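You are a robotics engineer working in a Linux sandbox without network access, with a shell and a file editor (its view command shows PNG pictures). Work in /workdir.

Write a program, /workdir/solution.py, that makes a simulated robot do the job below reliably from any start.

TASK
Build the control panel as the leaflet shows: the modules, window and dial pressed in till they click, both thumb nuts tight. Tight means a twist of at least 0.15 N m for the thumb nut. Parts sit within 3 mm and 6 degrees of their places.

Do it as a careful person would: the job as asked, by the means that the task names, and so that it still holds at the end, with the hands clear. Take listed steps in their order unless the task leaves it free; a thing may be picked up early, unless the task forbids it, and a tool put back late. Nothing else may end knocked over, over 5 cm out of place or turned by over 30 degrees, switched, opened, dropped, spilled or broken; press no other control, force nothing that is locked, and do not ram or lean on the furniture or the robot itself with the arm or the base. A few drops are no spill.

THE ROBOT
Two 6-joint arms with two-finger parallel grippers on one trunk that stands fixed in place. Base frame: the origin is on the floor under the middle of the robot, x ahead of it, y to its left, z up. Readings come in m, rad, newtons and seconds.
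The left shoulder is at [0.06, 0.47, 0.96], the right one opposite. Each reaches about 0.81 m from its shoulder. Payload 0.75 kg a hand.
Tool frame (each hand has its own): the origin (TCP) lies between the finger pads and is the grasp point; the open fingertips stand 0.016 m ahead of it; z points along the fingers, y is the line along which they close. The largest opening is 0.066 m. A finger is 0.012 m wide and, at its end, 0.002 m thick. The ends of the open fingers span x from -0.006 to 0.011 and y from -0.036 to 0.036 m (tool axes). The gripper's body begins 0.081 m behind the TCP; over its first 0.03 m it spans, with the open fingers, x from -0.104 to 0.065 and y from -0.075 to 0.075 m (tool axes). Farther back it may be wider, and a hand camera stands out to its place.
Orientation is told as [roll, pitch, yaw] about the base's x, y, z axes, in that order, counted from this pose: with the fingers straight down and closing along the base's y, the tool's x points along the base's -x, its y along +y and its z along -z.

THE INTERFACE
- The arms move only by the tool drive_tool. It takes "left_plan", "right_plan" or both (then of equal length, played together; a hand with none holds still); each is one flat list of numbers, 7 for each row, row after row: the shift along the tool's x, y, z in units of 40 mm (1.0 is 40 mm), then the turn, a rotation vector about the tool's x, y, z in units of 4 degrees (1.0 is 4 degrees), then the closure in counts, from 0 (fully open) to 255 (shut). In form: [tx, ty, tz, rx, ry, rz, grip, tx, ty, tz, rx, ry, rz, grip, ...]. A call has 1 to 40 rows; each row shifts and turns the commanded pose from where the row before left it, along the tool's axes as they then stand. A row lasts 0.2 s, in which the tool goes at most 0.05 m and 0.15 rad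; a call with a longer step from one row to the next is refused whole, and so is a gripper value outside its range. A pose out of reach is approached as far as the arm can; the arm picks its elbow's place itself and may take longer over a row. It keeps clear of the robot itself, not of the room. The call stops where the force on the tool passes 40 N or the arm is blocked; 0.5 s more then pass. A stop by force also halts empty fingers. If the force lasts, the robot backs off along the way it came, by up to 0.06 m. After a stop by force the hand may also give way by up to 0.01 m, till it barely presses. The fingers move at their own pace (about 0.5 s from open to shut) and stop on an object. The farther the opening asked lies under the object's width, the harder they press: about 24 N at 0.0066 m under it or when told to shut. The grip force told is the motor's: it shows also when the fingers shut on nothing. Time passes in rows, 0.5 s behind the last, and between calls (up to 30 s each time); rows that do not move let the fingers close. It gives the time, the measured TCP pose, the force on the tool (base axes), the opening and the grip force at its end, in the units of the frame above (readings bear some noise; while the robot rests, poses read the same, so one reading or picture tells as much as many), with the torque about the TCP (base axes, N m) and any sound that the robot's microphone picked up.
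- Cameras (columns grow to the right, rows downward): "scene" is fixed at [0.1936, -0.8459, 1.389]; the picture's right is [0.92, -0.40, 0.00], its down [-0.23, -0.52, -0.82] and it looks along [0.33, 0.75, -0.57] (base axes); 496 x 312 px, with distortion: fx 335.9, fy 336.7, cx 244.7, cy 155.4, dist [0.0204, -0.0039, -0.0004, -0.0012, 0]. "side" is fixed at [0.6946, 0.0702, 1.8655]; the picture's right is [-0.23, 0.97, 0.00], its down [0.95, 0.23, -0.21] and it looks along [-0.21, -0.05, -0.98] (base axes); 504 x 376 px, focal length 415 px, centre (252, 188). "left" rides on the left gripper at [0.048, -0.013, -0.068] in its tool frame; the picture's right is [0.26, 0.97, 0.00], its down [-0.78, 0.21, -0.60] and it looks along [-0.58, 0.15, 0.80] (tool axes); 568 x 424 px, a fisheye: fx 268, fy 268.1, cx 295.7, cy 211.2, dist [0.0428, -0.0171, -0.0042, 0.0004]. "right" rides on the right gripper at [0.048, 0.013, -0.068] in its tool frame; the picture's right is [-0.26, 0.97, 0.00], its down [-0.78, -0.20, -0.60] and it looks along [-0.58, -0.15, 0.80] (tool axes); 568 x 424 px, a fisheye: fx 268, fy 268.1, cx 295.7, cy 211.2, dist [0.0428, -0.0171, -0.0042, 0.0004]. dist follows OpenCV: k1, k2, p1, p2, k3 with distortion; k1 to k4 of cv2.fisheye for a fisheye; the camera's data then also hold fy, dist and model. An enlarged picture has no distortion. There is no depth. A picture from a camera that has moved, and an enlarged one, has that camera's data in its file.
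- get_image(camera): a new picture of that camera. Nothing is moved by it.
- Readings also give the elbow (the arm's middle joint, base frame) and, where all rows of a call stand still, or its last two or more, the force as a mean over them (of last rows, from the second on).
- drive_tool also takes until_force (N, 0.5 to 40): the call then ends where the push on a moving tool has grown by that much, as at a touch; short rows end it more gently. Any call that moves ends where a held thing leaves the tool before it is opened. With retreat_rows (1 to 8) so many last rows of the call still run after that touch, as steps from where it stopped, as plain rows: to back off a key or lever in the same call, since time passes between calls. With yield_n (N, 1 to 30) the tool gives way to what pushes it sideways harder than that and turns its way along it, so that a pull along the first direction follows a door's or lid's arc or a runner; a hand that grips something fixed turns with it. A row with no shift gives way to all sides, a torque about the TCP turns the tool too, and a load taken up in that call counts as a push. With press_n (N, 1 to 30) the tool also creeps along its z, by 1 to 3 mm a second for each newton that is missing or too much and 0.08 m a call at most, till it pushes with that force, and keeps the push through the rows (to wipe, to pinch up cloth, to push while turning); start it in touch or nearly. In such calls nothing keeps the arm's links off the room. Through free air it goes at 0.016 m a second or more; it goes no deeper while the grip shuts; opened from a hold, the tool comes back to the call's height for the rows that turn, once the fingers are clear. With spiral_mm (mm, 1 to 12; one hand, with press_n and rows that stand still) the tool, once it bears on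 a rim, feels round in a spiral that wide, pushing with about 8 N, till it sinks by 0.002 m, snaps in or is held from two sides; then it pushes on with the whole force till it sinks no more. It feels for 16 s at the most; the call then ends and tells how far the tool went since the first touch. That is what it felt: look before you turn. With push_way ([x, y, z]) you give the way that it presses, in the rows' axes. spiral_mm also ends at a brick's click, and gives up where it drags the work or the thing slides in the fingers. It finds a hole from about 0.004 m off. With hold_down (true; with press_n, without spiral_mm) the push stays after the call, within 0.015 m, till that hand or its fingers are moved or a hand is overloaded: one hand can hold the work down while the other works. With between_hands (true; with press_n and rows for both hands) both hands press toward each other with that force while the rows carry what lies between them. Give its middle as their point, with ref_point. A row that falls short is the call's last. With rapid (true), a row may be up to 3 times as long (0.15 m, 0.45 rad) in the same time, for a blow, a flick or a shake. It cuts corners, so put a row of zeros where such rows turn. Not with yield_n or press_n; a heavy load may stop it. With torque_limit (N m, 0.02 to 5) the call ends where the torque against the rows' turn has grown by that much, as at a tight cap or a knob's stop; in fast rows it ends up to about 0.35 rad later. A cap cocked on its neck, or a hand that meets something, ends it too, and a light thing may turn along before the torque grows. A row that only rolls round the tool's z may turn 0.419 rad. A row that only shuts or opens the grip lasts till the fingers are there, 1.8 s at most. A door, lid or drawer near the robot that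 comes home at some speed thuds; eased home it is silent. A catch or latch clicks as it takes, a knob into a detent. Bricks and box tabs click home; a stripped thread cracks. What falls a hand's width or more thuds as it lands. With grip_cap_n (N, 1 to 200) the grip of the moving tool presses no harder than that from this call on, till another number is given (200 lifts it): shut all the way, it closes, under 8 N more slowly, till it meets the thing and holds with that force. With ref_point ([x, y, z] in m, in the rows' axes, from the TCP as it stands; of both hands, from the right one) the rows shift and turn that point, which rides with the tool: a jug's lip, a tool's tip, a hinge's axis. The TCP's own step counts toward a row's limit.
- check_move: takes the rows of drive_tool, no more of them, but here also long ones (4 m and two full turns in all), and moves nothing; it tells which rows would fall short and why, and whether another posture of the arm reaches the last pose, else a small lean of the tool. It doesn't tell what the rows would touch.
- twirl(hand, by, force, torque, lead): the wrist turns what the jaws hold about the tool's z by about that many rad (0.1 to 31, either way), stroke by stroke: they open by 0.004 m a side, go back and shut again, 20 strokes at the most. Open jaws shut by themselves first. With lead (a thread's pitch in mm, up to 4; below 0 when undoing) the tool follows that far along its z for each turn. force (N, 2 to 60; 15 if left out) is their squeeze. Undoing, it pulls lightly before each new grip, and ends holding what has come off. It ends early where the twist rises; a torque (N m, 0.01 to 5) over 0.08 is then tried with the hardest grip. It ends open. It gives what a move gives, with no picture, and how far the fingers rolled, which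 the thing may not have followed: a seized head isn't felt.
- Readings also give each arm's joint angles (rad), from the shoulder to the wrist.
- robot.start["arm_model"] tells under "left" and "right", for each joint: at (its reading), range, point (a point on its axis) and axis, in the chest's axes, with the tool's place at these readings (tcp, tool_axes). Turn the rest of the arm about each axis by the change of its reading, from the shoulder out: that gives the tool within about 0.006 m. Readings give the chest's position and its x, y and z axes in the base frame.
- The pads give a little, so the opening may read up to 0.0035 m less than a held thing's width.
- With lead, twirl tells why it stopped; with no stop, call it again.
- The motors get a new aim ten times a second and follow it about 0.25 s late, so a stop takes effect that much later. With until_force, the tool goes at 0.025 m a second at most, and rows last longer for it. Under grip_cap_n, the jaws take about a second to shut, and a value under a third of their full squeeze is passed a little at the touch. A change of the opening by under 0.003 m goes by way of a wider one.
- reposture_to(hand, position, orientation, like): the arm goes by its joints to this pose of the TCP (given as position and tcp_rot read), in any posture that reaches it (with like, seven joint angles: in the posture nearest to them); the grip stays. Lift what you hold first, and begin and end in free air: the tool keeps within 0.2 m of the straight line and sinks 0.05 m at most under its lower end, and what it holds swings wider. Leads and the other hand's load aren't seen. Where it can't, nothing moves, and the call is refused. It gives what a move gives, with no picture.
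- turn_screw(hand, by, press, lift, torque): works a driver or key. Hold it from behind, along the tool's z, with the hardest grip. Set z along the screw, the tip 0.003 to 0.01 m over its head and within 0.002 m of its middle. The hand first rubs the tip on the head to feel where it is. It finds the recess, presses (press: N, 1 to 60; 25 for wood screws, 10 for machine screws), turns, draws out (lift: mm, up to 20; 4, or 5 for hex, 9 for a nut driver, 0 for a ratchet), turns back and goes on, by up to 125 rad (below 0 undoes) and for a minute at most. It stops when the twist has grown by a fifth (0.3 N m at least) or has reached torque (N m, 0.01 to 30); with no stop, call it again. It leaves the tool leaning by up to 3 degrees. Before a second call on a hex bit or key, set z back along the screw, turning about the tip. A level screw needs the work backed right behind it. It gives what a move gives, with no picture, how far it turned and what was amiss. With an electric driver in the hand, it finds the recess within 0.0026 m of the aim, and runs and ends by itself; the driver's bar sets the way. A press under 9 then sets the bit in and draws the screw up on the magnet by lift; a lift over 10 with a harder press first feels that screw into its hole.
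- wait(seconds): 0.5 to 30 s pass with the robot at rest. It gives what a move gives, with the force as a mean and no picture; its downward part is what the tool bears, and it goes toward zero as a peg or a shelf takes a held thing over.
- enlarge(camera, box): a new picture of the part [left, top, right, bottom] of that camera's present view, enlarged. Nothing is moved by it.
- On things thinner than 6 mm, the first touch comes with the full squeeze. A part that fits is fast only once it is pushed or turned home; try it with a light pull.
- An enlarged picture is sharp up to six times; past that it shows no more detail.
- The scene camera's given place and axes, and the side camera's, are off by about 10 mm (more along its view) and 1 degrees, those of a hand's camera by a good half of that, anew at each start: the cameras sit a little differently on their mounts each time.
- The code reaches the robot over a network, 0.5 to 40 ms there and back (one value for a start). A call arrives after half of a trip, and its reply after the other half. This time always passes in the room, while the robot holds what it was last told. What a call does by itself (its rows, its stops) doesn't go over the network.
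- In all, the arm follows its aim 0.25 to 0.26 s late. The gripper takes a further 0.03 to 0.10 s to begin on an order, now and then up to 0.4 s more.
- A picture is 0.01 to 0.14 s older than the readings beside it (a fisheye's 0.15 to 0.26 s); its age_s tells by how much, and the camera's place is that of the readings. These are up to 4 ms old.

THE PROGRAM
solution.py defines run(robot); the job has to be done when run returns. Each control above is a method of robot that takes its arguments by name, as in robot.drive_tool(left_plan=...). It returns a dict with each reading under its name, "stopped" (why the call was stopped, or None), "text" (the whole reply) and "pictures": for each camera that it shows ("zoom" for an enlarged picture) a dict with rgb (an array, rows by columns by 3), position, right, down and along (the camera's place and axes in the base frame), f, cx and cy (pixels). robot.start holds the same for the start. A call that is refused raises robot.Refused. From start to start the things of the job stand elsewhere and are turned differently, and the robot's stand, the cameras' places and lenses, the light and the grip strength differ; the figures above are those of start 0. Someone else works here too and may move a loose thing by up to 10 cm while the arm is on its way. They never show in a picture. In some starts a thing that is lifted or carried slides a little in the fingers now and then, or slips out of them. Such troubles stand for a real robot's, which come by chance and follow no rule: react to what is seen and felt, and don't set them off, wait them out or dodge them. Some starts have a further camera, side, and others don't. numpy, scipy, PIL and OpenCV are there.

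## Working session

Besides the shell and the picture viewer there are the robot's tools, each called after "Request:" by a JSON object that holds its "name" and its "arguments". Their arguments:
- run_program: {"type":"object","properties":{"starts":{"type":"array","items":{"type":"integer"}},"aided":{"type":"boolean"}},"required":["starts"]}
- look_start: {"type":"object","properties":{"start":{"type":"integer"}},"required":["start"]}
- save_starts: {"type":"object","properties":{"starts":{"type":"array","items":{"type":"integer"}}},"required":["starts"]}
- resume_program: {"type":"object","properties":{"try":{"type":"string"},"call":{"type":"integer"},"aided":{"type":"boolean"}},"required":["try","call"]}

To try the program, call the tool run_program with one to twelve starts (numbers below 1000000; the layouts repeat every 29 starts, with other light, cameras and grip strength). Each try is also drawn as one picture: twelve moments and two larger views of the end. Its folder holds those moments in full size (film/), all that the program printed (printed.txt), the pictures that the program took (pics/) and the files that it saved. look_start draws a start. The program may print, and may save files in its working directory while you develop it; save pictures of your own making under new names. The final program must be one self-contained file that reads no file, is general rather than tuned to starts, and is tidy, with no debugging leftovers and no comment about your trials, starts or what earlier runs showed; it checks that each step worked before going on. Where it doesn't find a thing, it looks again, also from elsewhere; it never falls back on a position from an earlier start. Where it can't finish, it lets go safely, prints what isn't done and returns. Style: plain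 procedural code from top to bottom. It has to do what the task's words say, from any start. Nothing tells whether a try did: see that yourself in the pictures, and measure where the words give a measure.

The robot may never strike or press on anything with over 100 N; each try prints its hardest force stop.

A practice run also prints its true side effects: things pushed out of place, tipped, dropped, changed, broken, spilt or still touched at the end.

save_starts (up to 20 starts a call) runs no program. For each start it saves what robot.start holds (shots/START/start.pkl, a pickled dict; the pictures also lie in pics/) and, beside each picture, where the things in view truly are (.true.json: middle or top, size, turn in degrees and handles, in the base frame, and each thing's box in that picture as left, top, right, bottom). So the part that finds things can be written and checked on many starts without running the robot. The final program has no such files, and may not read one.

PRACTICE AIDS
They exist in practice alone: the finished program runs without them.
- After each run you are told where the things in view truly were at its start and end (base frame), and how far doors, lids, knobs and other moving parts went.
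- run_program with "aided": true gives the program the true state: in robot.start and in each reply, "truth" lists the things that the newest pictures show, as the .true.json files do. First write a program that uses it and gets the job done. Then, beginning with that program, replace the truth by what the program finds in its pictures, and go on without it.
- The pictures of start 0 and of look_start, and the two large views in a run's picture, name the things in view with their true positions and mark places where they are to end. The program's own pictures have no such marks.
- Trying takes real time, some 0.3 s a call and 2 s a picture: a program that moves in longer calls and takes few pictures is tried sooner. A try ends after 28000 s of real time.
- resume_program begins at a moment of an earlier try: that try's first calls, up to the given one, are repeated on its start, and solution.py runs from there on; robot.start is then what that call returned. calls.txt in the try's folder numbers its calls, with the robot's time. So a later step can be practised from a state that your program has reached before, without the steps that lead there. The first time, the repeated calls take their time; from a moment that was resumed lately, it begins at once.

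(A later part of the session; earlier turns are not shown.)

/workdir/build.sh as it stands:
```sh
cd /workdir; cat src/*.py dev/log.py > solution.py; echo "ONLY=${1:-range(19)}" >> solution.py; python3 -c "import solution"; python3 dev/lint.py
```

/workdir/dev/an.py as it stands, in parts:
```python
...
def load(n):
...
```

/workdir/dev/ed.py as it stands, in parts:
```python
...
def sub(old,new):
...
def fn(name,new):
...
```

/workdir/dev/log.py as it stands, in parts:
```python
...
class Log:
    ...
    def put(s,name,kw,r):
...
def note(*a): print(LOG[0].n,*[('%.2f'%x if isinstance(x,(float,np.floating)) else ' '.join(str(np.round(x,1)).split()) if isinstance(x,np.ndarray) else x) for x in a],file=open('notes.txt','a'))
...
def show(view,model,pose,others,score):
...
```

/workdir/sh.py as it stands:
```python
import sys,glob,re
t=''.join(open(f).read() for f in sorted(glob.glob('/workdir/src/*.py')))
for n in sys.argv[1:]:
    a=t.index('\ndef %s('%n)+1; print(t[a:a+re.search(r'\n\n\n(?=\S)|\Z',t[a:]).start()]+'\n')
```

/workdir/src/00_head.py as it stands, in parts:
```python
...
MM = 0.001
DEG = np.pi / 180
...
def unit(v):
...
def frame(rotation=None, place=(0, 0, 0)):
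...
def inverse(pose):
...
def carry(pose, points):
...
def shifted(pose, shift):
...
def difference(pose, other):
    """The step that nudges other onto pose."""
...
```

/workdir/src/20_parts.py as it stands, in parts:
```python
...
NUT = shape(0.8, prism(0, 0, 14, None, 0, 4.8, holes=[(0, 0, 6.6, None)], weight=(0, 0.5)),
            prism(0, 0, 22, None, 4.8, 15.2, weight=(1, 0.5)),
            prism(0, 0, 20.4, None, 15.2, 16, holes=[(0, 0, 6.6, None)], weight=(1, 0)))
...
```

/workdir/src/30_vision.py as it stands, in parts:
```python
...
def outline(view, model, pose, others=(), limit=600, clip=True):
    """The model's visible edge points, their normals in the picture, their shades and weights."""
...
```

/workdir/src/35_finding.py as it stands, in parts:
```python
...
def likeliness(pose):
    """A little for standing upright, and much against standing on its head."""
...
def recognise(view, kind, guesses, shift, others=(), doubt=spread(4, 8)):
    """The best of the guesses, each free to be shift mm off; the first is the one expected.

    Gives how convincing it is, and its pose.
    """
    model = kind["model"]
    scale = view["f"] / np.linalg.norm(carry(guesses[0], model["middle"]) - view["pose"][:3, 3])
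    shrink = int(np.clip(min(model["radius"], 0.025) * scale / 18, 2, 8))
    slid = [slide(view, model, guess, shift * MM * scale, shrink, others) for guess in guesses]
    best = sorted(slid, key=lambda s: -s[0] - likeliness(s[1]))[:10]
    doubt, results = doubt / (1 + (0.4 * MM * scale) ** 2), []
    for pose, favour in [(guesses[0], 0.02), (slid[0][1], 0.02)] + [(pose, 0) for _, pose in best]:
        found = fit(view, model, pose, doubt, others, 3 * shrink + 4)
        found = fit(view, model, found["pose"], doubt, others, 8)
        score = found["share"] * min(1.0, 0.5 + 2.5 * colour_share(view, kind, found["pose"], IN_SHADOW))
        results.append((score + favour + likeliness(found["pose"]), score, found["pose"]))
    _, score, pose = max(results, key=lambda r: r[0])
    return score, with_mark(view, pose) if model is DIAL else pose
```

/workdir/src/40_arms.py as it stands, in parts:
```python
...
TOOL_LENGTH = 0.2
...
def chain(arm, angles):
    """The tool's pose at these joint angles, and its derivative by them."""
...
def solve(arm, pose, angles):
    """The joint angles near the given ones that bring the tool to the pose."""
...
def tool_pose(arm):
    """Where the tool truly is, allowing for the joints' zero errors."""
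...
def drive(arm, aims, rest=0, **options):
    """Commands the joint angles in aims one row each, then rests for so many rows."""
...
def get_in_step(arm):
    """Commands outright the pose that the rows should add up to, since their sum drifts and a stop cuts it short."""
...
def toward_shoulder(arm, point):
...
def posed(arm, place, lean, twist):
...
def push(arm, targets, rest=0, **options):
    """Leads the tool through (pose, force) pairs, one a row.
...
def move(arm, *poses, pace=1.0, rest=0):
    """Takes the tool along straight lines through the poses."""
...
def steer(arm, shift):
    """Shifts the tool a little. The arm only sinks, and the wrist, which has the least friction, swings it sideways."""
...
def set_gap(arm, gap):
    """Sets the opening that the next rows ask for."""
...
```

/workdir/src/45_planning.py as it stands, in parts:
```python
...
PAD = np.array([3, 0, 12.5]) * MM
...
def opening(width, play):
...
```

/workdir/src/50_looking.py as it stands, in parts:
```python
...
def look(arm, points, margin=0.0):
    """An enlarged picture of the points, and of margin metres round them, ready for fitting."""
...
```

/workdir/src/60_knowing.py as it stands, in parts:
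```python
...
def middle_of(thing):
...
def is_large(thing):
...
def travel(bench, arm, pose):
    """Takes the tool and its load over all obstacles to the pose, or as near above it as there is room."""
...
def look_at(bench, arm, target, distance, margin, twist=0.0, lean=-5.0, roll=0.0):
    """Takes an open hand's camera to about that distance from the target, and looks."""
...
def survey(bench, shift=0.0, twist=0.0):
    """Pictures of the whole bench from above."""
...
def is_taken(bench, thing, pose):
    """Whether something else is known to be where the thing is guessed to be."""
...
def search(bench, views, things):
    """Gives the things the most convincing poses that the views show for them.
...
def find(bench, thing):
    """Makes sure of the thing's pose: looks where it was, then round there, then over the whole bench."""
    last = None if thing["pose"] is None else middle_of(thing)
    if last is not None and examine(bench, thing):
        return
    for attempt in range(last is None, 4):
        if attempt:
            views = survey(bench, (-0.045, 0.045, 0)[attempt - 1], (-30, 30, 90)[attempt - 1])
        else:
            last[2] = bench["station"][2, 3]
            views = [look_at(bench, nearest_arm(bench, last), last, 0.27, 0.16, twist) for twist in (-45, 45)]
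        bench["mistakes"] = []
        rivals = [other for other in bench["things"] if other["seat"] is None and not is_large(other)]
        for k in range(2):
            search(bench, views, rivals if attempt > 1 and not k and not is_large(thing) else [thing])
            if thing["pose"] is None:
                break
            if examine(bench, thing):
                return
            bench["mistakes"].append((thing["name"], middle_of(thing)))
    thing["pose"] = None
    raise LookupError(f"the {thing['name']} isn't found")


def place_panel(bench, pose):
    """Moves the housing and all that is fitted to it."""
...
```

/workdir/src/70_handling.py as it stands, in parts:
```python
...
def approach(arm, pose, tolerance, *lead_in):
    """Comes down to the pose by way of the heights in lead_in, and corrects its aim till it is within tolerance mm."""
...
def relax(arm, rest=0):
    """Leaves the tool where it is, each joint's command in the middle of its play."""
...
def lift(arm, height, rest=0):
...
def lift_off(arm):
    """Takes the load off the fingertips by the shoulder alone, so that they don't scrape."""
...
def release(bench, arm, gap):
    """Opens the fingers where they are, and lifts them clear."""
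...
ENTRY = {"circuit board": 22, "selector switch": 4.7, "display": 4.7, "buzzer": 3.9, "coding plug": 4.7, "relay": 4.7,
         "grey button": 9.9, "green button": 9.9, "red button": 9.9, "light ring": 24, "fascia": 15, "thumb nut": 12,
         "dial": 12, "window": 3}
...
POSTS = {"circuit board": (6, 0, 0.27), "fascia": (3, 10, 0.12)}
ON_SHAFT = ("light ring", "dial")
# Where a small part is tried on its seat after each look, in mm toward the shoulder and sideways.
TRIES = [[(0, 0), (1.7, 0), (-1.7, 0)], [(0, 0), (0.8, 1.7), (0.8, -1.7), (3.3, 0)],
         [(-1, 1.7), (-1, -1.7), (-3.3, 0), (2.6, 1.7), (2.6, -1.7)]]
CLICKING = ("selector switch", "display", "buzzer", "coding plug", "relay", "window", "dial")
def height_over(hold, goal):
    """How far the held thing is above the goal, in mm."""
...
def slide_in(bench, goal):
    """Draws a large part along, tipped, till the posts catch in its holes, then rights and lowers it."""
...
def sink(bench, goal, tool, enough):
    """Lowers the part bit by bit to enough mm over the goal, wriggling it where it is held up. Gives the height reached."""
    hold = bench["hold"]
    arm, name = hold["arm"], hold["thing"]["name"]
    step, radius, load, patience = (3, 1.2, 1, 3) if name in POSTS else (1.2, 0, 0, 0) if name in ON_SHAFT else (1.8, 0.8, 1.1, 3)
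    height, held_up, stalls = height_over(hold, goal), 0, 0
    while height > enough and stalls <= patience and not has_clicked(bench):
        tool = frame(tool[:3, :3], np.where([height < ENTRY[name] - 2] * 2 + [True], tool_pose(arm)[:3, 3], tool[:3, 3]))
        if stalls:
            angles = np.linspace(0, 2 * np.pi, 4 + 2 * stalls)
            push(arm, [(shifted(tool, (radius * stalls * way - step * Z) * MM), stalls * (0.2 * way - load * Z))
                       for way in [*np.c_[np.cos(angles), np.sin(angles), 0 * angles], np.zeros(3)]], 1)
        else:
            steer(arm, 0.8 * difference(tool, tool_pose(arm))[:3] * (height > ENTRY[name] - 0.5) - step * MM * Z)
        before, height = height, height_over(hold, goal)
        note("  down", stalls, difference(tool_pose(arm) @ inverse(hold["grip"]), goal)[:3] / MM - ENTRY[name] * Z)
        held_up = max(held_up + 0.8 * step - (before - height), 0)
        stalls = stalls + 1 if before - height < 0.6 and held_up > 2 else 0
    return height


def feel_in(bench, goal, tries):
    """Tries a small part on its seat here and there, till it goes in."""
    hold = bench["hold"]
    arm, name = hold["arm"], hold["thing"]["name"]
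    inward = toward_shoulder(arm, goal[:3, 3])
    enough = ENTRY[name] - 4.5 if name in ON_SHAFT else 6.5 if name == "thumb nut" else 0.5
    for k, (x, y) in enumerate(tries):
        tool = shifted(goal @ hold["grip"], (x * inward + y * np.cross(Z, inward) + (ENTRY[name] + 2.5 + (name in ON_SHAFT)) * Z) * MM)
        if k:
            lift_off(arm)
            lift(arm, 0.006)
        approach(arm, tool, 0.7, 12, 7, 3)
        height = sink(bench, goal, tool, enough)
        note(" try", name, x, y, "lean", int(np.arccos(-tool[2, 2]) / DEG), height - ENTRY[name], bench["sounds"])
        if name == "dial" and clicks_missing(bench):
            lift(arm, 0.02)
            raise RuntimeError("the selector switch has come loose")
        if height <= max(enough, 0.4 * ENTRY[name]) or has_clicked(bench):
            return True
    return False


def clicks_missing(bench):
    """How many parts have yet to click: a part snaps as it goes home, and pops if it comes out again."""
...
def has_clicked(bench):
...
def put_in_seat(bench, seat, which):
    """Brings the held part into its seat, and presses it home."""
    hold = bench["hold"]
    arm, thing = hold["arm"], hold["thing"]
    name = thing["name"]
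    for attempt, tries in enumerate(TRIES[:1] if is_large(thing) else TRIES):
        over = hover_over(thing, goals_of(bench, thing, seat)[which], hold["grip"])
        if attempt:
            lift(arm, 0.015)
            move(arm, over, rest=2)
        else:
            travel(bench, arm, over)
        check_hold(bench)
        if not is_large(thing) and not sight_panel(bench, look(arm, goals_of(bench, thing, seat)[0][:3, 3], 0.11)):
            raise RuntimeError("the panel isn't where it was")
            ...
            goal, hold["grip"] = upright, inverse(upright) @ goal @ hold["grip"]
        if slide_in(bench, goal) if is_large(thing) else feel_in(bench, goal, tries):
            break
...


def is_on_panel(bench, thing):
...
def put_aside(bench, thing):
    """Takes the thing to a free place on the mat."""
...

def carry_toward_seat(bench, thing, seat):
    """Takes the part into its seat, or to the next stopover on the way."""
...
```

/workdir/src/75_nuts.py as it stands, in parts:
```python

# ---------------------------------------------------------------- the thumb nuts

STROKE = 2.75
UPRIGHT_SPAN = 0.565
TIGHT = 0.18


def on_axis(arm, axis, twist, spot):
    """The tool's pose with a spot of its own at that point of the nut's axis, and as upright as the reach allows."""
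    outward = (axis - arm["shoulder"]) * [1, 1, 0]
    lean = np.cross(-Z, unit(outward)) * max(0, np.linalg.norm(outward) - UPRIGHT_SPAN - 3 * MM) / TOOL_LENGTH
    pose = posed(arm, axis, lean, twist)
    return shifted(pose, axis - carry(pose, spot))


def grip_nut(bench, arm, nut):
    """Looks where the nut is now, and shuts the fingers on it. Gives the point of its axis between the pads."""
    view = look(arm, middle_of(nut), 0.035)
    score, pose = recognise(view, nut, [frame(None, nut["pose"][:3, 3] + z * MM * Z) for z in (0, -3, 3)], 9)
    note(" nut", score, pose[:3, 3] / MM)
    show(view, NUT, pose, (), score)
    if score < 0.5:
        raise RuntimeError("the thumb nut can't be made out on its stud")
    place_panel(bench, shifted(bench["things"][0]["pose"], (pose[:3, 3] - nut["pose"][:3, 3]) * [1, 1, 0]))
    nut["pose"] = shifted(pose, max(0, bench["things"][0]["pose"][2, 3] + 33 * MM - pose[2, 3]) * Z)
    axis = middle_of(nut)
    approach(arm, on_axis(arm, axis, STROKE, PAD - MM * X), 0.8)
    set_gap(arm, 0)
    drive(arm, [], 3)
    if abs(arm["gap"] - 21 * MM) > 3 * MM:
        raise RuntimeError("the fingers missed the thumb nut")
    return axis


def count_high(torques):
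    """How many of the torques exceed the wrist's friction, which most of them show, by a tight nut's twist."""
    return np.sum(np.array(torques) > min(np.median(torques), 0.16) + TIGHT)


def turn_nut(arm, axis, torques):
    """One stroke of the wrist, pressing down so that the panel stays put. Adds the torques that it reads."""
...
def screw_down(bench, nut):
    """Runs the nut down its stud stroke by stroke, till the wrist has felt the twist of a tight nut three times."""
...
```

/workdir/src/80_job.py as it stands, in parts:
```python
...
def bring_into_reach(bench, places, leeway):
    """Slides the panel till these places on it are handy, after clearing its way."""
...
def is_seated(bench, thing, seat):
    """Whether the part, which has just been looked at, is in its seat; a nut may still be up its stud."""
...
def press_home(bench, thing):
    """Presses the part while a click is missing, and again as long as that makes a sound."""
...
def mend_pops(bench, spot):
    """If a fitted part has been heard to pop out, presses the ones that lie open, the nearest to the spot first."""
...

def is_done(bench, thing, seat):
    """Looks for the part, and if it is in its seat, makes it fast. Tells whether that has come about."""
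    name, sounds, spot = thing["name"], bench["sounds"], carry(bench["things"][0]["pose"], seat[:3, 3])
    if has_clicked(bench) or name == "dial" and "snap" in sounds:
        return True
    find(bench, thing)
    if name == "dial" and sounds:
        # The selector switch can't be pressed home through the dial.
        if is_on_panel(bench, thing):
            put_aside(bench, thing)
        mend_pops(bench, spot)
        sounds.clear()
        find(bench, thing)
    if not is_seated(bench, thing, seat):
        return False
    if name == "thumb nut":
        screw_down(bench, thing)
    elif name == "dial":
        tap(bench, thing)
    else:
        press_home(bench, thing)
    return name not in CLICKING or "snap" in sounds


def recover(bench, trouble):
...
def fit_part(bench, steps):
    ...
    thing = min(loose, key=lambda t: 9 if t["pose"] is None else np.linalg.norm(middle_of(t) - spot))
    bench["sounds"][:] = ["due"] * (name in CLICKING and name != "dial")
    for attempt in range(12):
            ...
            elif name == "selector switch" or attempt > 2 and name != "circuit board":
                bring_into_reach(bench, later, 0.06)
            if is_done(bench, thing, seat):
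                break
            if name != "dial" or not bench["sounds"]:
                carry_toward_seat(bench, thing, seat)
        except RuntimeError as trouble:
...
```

```bash
cd /workdir; ls runs/032_start61 | grep -v "^v[0-9]\|^state" ; cat runs/032_start61/printed.txt | tail -5; python3 - <<'E'
import sys; sys.path.insert(0,'dev')
import an,glob,numpy as np,re
for d in sorted(glob.glob('runs/02[5-7]_*')+glob.glob('runs/032_*')):
    r,s=int(d[5:8]),int(d.split('start')[1])
    N=open(d+'/notes.txt').read().split('\n')
    T=[l for l in N if '  turn ' in l]
    if not T: continue
    L=an.load((r,s))
    rows=[]
    for l in T:
        n=int(l.split()[0]); name,kw,q,t=L[n]; h='left' if 'left_plan' in kw else 'right'
        rows.append((h[0],q[h+'_grip_force'],q[h+'_torque'][2],q[h+'_finger_gap']*1e3,q[h+'_ft_force'][2]))
    for h in 'lr':
        R=np.array([x[1:] for x in rows if x[0]==h])
        if len(R): print(r,s,h,len(R),'grip %.0f gap %.1f Fz %.0f T med %.2f'%(np.median(R[:,0]),np.median(R[:,2]),np.median(R[:,3]),np.median(R[:,1])),np.round(R[-7:,1],2),np.round(R[-7:,2],1))
E
```

```text
calls.txt
film
film.png
log.pkl
notes.txt
pics
printed.txt
shown.pkl
solution.pyTraceback (most recent call last):
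  File "<stdin>", line 2, in <module>
  File "/workdir/dev/an.py", line 2, in <module>
    from scipy.spatial.transform import Rotation as Rot
    from ._kdtree import *
    from ._ckdtree import cKDTree, cKDTreeNode  # type: ignore[import-not-found]
    ^^^^^^^^^^^^^^^^^^^^^^^^^^^^^^^^^^^^^^^^^^
  File "scipy/spatial/_ckdtree.pyx", line 11, in init scipy.spatial._ckdtree
    from ._base import *
    from ._sputils import (asmatrix, check_reshape_kwargs, check_shape,
                           get_sum_dtype, isdense, isscalarlike, _todata,
                           matrix, validateaxis, getdtype, is_pydata_spmatrix)
    from scipy._lib._util import np_long, np_ulong
    from scipy._lib._array_api import (Array, array_namespace, is_lazy_array,
                                       is_numpy, is_marray, xp_result_device,
                                       xp_size, xp_result_type)
    from scipy._lib.array_api_compat import (
    ...<11 lines>...
    )
    from numpy import *  # noqa: F403  # pyright: ignore[reportWildcardImportFromLibrary]
    ^^^^^^^^^^^^^^^^^^^
  File "<frozen importlib._bootstrap>", line 1418, in _handle_fromlist
  File "<frozen importlib._bootstrap>", line 1420, in _handle_fromlist
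    import numpy.f2py as f2py
    from . import diagnose, f2py2e
    from . import (
    ...<8 lines>...
    )
    from .crackfortran import markoutercomma
    from pathlib import Path
    from ._local import *
    import ntpath
  File "<frozen importlib._bootstrap>", line 1360, in _find_and_load
  File "<frozen importlib._bootstrap>", line 1331, in _find_and_load_unlocked
  File "<frozen importlib._bootstrap>", line 935, in _load_unlocked
  File "<frozen importlib._bootstrap>", line 1176, in exec_module
  File "<frozen ntpath>", line 172, in <module>
  File "/workdir/dev/nt.py", line 3, in <module>
    for d in sorted(glob.glob('/workdir/runs/%03d_*'%int(sys.argv[1]))):
                                                         ~~~~~~~~^^^
IndexError: list index out of range
```

```bash
cd /workdir; mv dev/nt.py dev/nuts.py; rm -f dev/__pycache__/nt.*; python3 - <<'E'
import sys; sys.path.insert(0,'dev')
import an,glob,numpy as np,re,os
for d in sorted(glob.glob('runs/02[5-7]_*')+glob.glob('runs/032_*')):
    r,s=int(d[5:8]),int(d.split('start')[1])
    if not os.path.exists(d+'/notes.txt'): continue
    N=open(d+'/notes.txt').read().split('\n')
    T=[l for l in N if '  turn ' in l]
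    if not T: continue
    try: L=an.load((r,s))
    except Exception as e: continue
    rows=[]
    for l in T:
        n=int(l.split()[0])
        if n>=len(L): continue
        name,kw,q,t=L[n]; h='left' if 'left_plan' in kw else 'right'
        if h+'_grip_force' in q: rows.append((h[0],q[h+'_grip_force'],q[h+'_torque'][2],q[h+'_finger_gap']*1e3,q[h+'_ft_force'][2]))
    for h in 'lr':
        R=np.array([x[1:] for x in rows if x[0]==h])
        if len(R): print(r,s,h,len(R),'grip %.0f gap %.1f Fz %.0f T med %.2f'%(np.median(R[:,0]),np.median(R[:,2]),np.median(R[:,3]),np.median(R[:,1])),np.round(R[-7:,1],2),np.round(R[-7:,2],1))
E
```

```text
27 0 r 116 grip 24 gap 20.3 Fz 17 T med 0.23 [0.05 0.18 0.18 0.16 0.34 0.39 0.41] [20.3 20.3 20.4 20.3 20.3 20.3 20.3]
27 12 r 4 grip 33 gap 20.0 Fz 16 T med 0.97 [0.14 0.65 1.29 1.87] [21.  19.8 19.9 20.1]
27 13 l 51 grip 33 gap 20.5 Fz 12 T med 0.11 [0.16 0.13 0.07 0.24 0.39 0.4  0.41] [20.8 20.8 20.8 20.8 20.3 21.1 21. ]
27 13 r 51 grip 33 gap 20.5 Fz 12 T med 0.13 [0.17 0.12 0.14 0.19 0.37 0.46 0.4 ] [20.8 20.8 20.8 20.8 20.2 20.4 20.5]
27 3 l 105 grip 32 gap 20.4 Fz 12 T med 0.12 [0.14 0.13 0.41 0.25 0.31 0.27 0.36] [20.4 20.4 20.4 20.8 20.8 20.2 20.6]
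27 6 l 97 grip 21 gap 20.3 Fz 16 T med 0.17 [0.2  0.2  0.31 0.27 0.48 0.32 0.38] [21.3 19.9 20.6 19.7 18.9 17.7 16. ]
27 7 l 62 grip 33 gap 20.4 Fz 13 T med 0.07 [0.04 0.04 0.05 0.13 0.31 0.41 0.46] [20.8 20.8 20.8 19.9 20.1 20.1 20.1]
27 7 r 52 grip 33 gap 20.3 Fz 14 T med 0.17 [0.17 0.18 0.19 0.51 0.41 0.31 0.36] [20.  20.  20.  20.1 20.5 19.9 19.4]
32 58 r 135 grip 30 gap 20.1 Fz 16 T med 0.12 [0.13 0.17 0.11 0.24 0.36 0.32 0.34] [19.9 19.9 20.2 20.  20.  20.  20.3]
32 59 l 67 grip 25 gap 20.6 Fz 13 T med 0.11 [0.39 0.22 0.18 0.22 0.37 0.37 0.34] [20.3 21.  21.  20.7 20.7 20.8 21. ]
32 59 r 70 grip 25 gap 20.4 Fz 14 T med 0.11 [0.43 0.21 0.29 0.31 0.23 0.24 0.35] [20.3 21.2 20.5 20.3 21.1 20.5 20.4]
32 61 l 123 grip 33 gap 20.2 Fz 11 T med 0.11 [0.34 0.22 0.29 0.26 0.33 0.66 0.37] [20.9 19.7 19.7 19.7 19.2 19.3 19.3]
32 62 l 53 grip 33 gap 20.5 Fz 13 T med 0.14 [0.16 0.13 0.51 0.26 0.25 0.38 0.44] [20.2 20.2 20.2 20.8 20.  20.  20. ]
32 62 r 52 grip 33 gap 20.4 Fz 11 T med 0.17 [0.19 0.16 0.26 0.48 0.35 0.17 0.44] [20.9 20.9 20.9 20.4 21.1 20.5 20.7]
32 68 l 92 grip 29 gap 20.1 Fz 18 T med 0.14 [0.24 0.24 0.24 0.4  0.26 0.37 0.52] [20.4 20.4 20.9 21.  20.3 19.9 20.2]
32 68 r 52 grip 29 gap 20.5 Fz 11 T med 0.18 [0.21 0.17 0.29 0.31 0.4  0.44 0.38] [20.4 21.  21.1 21.1 20.  21.  19.5]
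32 69 l 69 grip 23 gap 20.5 Fz 12 T med 0.15 [0.11 0.14 0.2  0.24 0.26 0.3  0.35] [20.2 20.2 20.2 20.5 20.6 20.2 21. ]
32 69 r 95 grip 23 gap 20.3 Fz 15 T med 0.14 [0.23 0.21 0.24 0.31 0.4  0.39 0.43] [19.9 19.9 20.  20.1 20.1 20.4 20.8]
32 71 l 50 grip 30 gap 20.3 Fz 13 T med 0.12 [0.14 0.13 0.14 0.19 0.33 0.43 0.37] [20.1 20.1 20.1 20.1 20.4 20.4 21. ]
32 71 r 69 grip 30 gap 20.2 Fz 14 T med 0.13 [0.12 0.09 0.11 0.35 0.28 0.43 0.35] [20.2 20.2 20.  20.4 19.8 19.1 19.2]
32 72 l 55 grip 33 gap 20.1 Fz 16 T med 0.13 [0.17 0.11 0.12 0.17 0.38 0.4  0.34] [20.3 19.7 20.6 20.2 20.2 20.1 19.7]
32 72 r 62 grip 33 gap 20.4 Fz 14 T med 0.13 [0.11 0.07 0.15 0.22 0.33 0.36 0.44] [20.7 20.1 20.2 20.5 20.5 20.4 20.3]
32 74 l 52 grip 32 gap 20.6 Fz 12 T med 0.11 [0.1  0.09 0.15 0.38 0.14 0.37 0.42] [20.1 20.1 20.1 20.8 20.6 20.3 20.3]
32 74 r 51 grip 32 gap 20.3 Fz 14 T med 0.11 [0.16 0.14 0.12 0.17 0.38 0.38 0.32] [20.  20.1 20.1 20.1 20.6 19.  18.5]
32 79 l 9 grip 22 gap 20.1 Fz 15 T med 0.18 [0.14 0.11 0.18 0.24 0.7  0.87 0.89] [20.2 20.2 20.1 20.  18.8 18.8 18.8]
32 79 r 7 grip 22 gap 19.9 Fz 13 T med 0.18 [0.12 0.07 0.11 0.18 0.57 0.55 0.6 ] [19.9 20.2 20.3 20.3 19.2 19.1 19.1]
32 83 l 84 grip 33 gap 20.1 Fz 16 T med 0.10 [0.11 0.09 0.14 0.29 0.25 0.29 0.3 ] [19.9 19.9 19.9 20.3 20.2 20.2 20.2]
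32 83 r 54 grip 33 gap 20.5 Fz 11 T med 0.12 [0.2  0.3  0.45 0.36 0.16 0.3  0.4 ] [20.  20.9 20.6 21.1 20.  20.5 20.5]
```

```bash
cd /workdir; grep -l "torque_limit\|twirl" dev/*.py runs/*/solution.py | head; grep -h "torque_limit\|twirl(" dev/*.py runs/02*_start0/solution.py | sort | uniq -c | cut -c1-220; grep -h -i "twist\|torque" runs/02[2-6]_*/notes.txt | cut -c1-200 | head -12; python3 s.py 032 79 | cut -c1-200; awk '/STEP 16/,/STEP 17/' runs/032_start58/notes.txt | grep -E " nut |turn|TEXT" | cut -c1-150 | tail -16
```

```text
dev/e14.py
dev/t5.py
runs/016_start3/solution.py
runs/017_start3/solution.py
runs/018_start13/solution.py
runs/018_start3/solution.py
runs/018_start6/solution.py
runs/019_start28/solution.py
runs/019_start3/solution.py
runs/020_start13/solution.py
      1             r=push(arm,[(at(t,hold),-3*Z) for t in ts],torque_limit=.2)
      1         reply = arm["robot"].twirl(hand=arm["name"], by=31, force=15, torque=0.25, lead=1)
== start 79 (layout 21) t 1566 fails 1 
   15 thumb nut @746 126s picks 3 slides 0  P 767: isn't where it was S
   17 dial @894 331s picks 6 slides 0 FAIL al isn't found 939:pop 940:selector switch has come loose 1051:something is in way 1114:pop 1117:selector switch has come loose 1161:pop S S S S S
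1197   turn 1.16 [-0.7 -0.9 -0.9] 0.10 20.40
1198   turn 0.37 [-1.2 -0.3 -0.4] 0.09 20.40
1199   turn -0.43 [-1.1 0.3 -0.8] 0.13 20.40
1200   turn -1.23 [-0.6 0.9 -0.4] 0.15 20.40
1201   turn -2.02 [ 0.2 1.1 -0.3] 0.14 20.40
1202   turn -2.75 [ 0.7 0.6 -0.1] 0.09 20.40
1206  nut 0.86 [ 562.9 -438.9 782.2]
1214   turn 1.96 [-0. -1.1 -2.2] 0.06 19.90
1215   turn 1.16 [-0.8 -1.2 -0.6] 0.13 19.90
1216   turn 0.37 [-1.6 -0.4 -1.8] 0.17 19.90
1217   turn 0.10 [-1.4 0.1 -1.8] 0.11 20.20
1218   turn -0.16 [-1.3 0.3 0. ] 0.24 20.00
1219   turn -0.43 [-1.3 0.7 -0.1] 0.36 20.00
1220   turn -0.69 [-0.9 0.9 0.1] 0.32 20.00
1221   turn -0.96 [-0.6 0.9 -0. ] 0.34 20.30
1224 DONE thumb nut []
```

```bash
cd /workdir; cp -r src src_ctx10; cd dev; python3 - <<'E'
from ed import *
# item 3
sub('''        results.append((score + favour + likeliness(found["pose"]), score, found["pose"]))''',
'''        if others:
            shown, whole = (len(outline(view, model, found["pose"], hiding, 150)["index"]) for hiding in (others, ()))
            score *= min(1.0, shown / (0.6 * whole + 1))
        results.append((score + favour + likeliness(found["pose"]), score, found["pose"]))''')
# item 4
fn('survey','''def survey(bench, shift=0.0, twist=0.0, rows=(-0.13, 0.04)):
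    """Pictures of the bench from above, apart from where the leaflet stands."""
    targets = [carry(bench["station"], np.array([x, y, 0]))
               for x in np.arange(-0.45, 0.5, 0.18) + shift for y in rows if y < 0.1 or abs(x) > 0.2]
    views = []
    for arm in bench["arms"][::-1]:
        for target in sorted((t for t in targets if t[1] * arm["shoulder"][1] > 0), key=lambda t: abs(t[1])):
            x, y, _ = target - arm["shoulder"]
            views.append(look_at(bench, arm, target, 0.29, 0.16, twist - np.arctan2(y, x) / DEG))
    return views
''')
sub('''(-30, 30, 90)[attempt - 1])''','''(-30, 30, 90)[attempt - 1], (-0.15, 0.02, 0.19))''')
sub('''        rivals = [other for other in bench["things"] if other["seat"] is None and not is_large(other)]
        for k in range(2):
            search(bench, views, rivals if attempt > 1 and not k and not is_large(thing) else [thing])
''','''        rivals = [other for other in bench["things"] if other["seat"] is None and not is_large(other)]
        for k in range(2):
            known = [(other, other["pose"]) for other in rivals if other is not thing]
            search(bench, views, rivals if attempt > 1 and not k and not is_large(thing) else [thing])
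            for other, pose in known:
                if other["pose"] is None and pose is not None and not is_taken(bench, other, pose):
                    other["pose"] = pose
''')
# item 5
sub('''                bring_into_reach(bench, later, 0.06)''','''                bring_into_reach(bench, later, [0.06 / np.clip(attempt - 2, 1, 4)] + [0.06] * len(later[1:]))''')
# item 1
fn('is_done','''def is_done(bench, thing, seat):
    """Looks for the part, and if it is in its seat, makes it fast. Tells whether that has come about."""
    name, sounds = thing["name"], bench["sounds"]
    if has_clicked(bench) or name == "dial" and sounds[1:2] == ["snap"]:
        return True
    find(bench, thing)
    if name == "dial" and "pop" in sounds:
        # The selector switch can't be pressed home through the dial.
        sounds.remove("due")
        try:
            if clicks_missing(bench) and is_on_panel(bench, thing):
                put_aside(bench, thing)
            mend_pops(bench, middle_of(thing))
            sounds.clear()
        finally:
            sounds.insert(0, "due")
        find(bench, thing)
    if not is_seated(bench, thing, seat):
        return False
    if name == "thumb nut":
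        screw_down(bench, thing)
    press_home(bench, thing)
    return name not in CLICKING or "snap" in sounds
''')
sub('''["due"] * (name in CLICKING and name != "dial")''','''["due"] * (name in CLICKING)''')
sub('''            if name != "dial" or not bench["sounds"]:
                carry_toward_seat(bench, thing, seat)''','''            carry_toward_seat(bench, thing, seat)''')
sub('''ON_SHAFT = ("light ring", "dial")
''','''ON_SHAFT = ("light ring", "dial")
# The parts that are let go so many mm above their seats, to slide down by themselves.
LET_GO = {"light ring": 19.5, "thumb nut": 6.5, "dial": 13.5}
''')
fn('feel_in','''def feel_in(bench, goal, tries):
    """Tries the part on its seat here and there, till it goes in."""
    hold = bench["hold"]
    arm, name, large = hold["arm"], hold["thing"]["name"], is_large(hold["thing"])
    inward, enough = toward_shoulder(arm, goal[:3, 3]), LET_GO.get(name, 0.5)
    hover = ENTRY[name] + (4.5 if large else 3.5 if name in ON_SHAFT else 2.5)
    for k, (x, y) in enumerate(tries):
        tool = shifted(goal @ hold["grip"], (x * inward + y * np.cross(Z, inward) + hover * Z) * MM)
        if k:
            lift_off(arm)
            lift(arm, (max(hover - height_over(hold, goal), 3) + 3) * MM)
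        elif name == "circuit board":
            approach(arm, shifted(tool, 16 * MM * Z), 1, 4)
        approach(arm, tool, 0.7, 12, 7, 3)
        height = sink(bench, goal, tool, enough)
        note(" try", name, x, y, "lean", int(np.arccos(-tool[2, 2]) / DEG), height - ENTRY[name], bench["sounds"])
        if height <= max(enough, 0.4 * ENTRY[name]) or has_clicked(bench) or name == "dial":
            return True
    return False
''')
E
cd ..; python3 sh.py put_in_seat >/dev/null; grep -h "slid \[\|STEP 0\|STEP 14\|seated?" runs/032_*/notes.txt | grep -c "STEP 0"; for s in 58 83 68 71 75 59 72 62 61 79 69 74; do echo -n "$s: "; grep -E "STEP (0|14) | slid \[|TROUBLE.*(board|fascia)" runs/032_start$s/notes.txt | awk '{if($2=="STEP")printf " S%s",$3; else if($2=="slid")printf "."; else printf "(T)"}'; echo; done
```

```text
33
58:  S0...(T) S0... S0 S14... S14
83:  S0... S0 S14... S14
68:  S0... S0 S14 S14 S14... S14
71:  S0... S0 S14... S14
75:  S0... S0 S14...(T) S14... S14(T) S14 S14(T) S14(T) S14(T) S14 S14 S14 S14(T) S14(T)
59:  S0 S0 S0 S0 S0 S0... S0 S14... S14
72:  S0(T) S0... S0 S14 S14... S14
62:  S0...(T) S0 S0... S0 S14... S14
61:  S0... S0 S14... S14
79:  S0... S0 S14... S14
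69:  S0... S0 S14... S14
74:  S0... S0 S14 S14... S14
```

```bash
cd /workdir/dev; python3 - <<'E'
from ed import *
fn('steer','''def steer(arm, shift, yaw):
    """Shifts and turns the tool a little. The arm only sinks; the wrist, which has the least friction, does the rest."""
    tool, slope = chain(arm, arm["angles"] + arm["errors"][:6])
    along = tool[:3, 2]
    swing = np.cross(along, shift - Z * (shift @ along) / along[2]) / TOOL_LENGTH
    swing += along * (yaw - swing[2]) * along[2]
    drive(arm, [arm["angles"] + arm["lag"] + np.linalg.solve(slope, np.r_[shift, swing])])
''')
fn('approach','''def approach(arm, pose, tolerance, *lead_in, lever=0):
    """Comes down to the pose by way of the heights in lead_in, and corrects its aim till it is within the tolerance.

    That holds for points as far from the tool as the lever, too. All are in mm.
    """
    move(arm, *[shifted(pose, height * MM * Z) for height in (*lead_in, 0.5)], pace=0.4, rest=1)
    blocked = 0
    for attempt in range(6):
        miss, yaw = difference(pose, tool_pose(arm))[:3] / MM, difference(pose, tool_pose(arm))[5]
        note("  approach", miss, yaw / DEG, np.round(arm["lag"] * 1e3))
        if max(np.hypot(*miss[:2]), abs(yaw) * lever) < tolerance + 0.1 * attempt and abs(miss[2]) < 1.3 + 0.2 * attempt:
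            return
        blocked += miss[2] < -3.5
        if blocked > 2:
            raise RuntimeError("something is in the way")
        if np.linalg.norm(miss) > 3.5 or miss[2] > 1.5 or pose[2, 2] > -0.7:
            move(arm, shifted(pose, 0.15 * miss * MM))
        else:
            steer(arm, np.minimum(miss, [9, 9, 0]) * MM, yaw)
''')
sub('''            steer(arm, 0.8 * difference(tool, tool_pose(arm))[:3] * (height > ENTRY[name] - 0.5) - step * MM * Z)''',
'''            miss = 0.8 * difference(tool, tool_pose(arm)) * (height > ENTRY[name] - 0.5)
            steer(arm, miss[:3] - step * MM * Z, miss[5])''')
sub('''        approach(arm, tool, 0.7, 12, 7, 3)''','''        approach(arm, tool, 0.7, 12, 7, 3, lever=200 * large)''')
sub('''enumerate(TRIES[:1] if is_large(thing) else TRIES)''','''enumerate(TRIES[1:2] if is_large(thing) else TRIES)''')
sub('''if slide_in(bench, goal) if is_large(thing) else feel_in(bench, goal, tries):''','''if feel_in(bench, goal, tries):''')
open('../src/75_nuts.py','w').write('''

# ---------------------------------------------------------------- the thumb nuts

STROKE = 2.75
PITCH = MM / (2 * np.pi)
UPRIGHT_SPAN = 0.565
TIGHT = 0.18
# A nut runs free for at least so many long turns of the wrist. From there on they are short.
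FREE_RUN = 42


def on_axis(arm, axis, twist, spot):
    """The tool's pose with a spot of its own at that point of the nut's axis, and as upright as the reach allows."""
    outward = (axis - arm["shoulder"]) * [1, 1, 0]
    lean = np.cross(-Z, unit(outward)) * max(0, np.linalg.norm(outward) - UPRIGHT_SPAN - 3 * MM) / TOOL_LENGTH
    pose = posed(arm, axis, lean, twist)
    return shifted(pose, axis - carry(pose, spot))


def grip_nut(bench, arm, nut):
    """Looks where the nut is now, and shuts the fingers high on its knurl. Gives the point of its axis between them."""
    view = look(arm, middle_of(nut), 0.035)
    score, pose = recognise(view, nut, [frame(None, nut["pose"][:3, 3] + z * MM * Z) for z in (0, -3, 3)], 9)
    note(" nut", score, pose[:3, 3] / MM, (pose[2, 3] - bench["things"][0]["pose"][2, 3]) / MM - 33)
    show(view, NUT, pose, (), score)
    if score < 0.5:
        raise RuntimeError("the thumb nut can't be made out on its stud")
    place_panel(bench, shifted(bench["things"][0]["pose"], (pose[:3, 3] - nut["pose"][:3, 3]) * [1, 1, 0]))
    nut["pose"] = shifted(pose, max(0, bench["things"][0]["pose"][2, 3] + 33 * MM - pose[2, 3]) * Z)
    axis = middle_of(nut) + 4 * MM * Z
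    approach(arm, on_axis(arm, axis, STROKE, PAD - MM * X), 0.8)
    set_gap(arm, 0)
    drive(arm, [], 3)
    if abs(arm["gap"] - 21 * MM) > 3 * MM:
        raise RuntimeError("the fingers missed the thumb nut")
    return axis


def is_tight(torques):
    """Whether three of the torques exceed the wrist's friction, which the free run shows, by a tight nut's twist."""
    return len(torques) > FREE_RUN and sum(torques[FREE_RUN:] - np.median(torques[:FREE_RUN]) > TIGHT) >= 3


def turn_nut(arm, axis, torques):
    """One stroke of the wrist, pressing down so that the panel stays put. It ends early if the fingers slide off.

    Adds the torques that it reads, and gives the twist that it ends at.
    """
    spot = carry(inverse(tool_pose(arm)), axis) * X + PAD * Z
    start, twist, gripping = carry(tool_pose(arm), spot), STROKE, True
    while gripping and twist > -STROKE and not is_tight(torques):
        steps, press = ([0.265, 0.53, 0.795], 4) if len(torques) < FREE_RUN else ([0.2], 10)
        twists = np.maximum(twist - np.array(steps), -STROKE)
        reply = push(arm, [(on_axis(arm, start + PITCH * (twist - STROKE) * Z, twist, spot), -press * Z) for twist in twists],
                     rapid=True)
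        twist, drift = twists[-1], (carry(tool_pose(arm), spot) - axis) / MM
        gripping = drift[2] > -4.5 and np.hypot(*drift[:2]) < 7
        torques.append(-arm["read"][:3, 2] @ reply[arm["name"] + "_torque"] * gripping)
        note("  turn", twist, drift, -arm["read"][:3, 2] @ reply[arm["name"] + "_torque"], arm["gap"] / MM, len(torques))
    return twist


def screw_down(bench, nut):
    """Runs the nut down its stud stroke by stroke, till the wrist feels that it is tight."""
    arm = min(bench["arms"], key=lambda arm: np.linalg.norm(middle_of(nut) - arm["shoulder"]))
    gap, torques = opening(22 * MM, 7), nut.setdefault("torques", [])
    set_gap(arm, gap)
    travel(bench, arm, on_axis(arm, middle_of(nut) + 0.025 * Z, STROKE, PAD))
    try:
        for _ in range(16):
            axis = grip_nut(bench, arm, nut)
            twist = turn_nut(arm, axis, torques)
            if is_tight(torques):
                return
            relax(arm)
            set_gap(arm, gap)
            drive(arm, [], 2)
            get_in_step(arm)
            twists = np.linspace(twist, STROKE, 3 + int((STROKE - twist) / 0.38))
            push(arm, [(on_axis(arm, axis + 5 * MM * Z, twist, PAD), np.zeros(3)) for twist in twists], 2, rapid=True)
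        raise RuntimeError("the thumb nut doesn't get tight")
    finally:
        release(bench, arm, gap)
''')
E
cd ..; sh build.sh "[0,1,13,14,15,17,18]"
```

```text
(no output)
```

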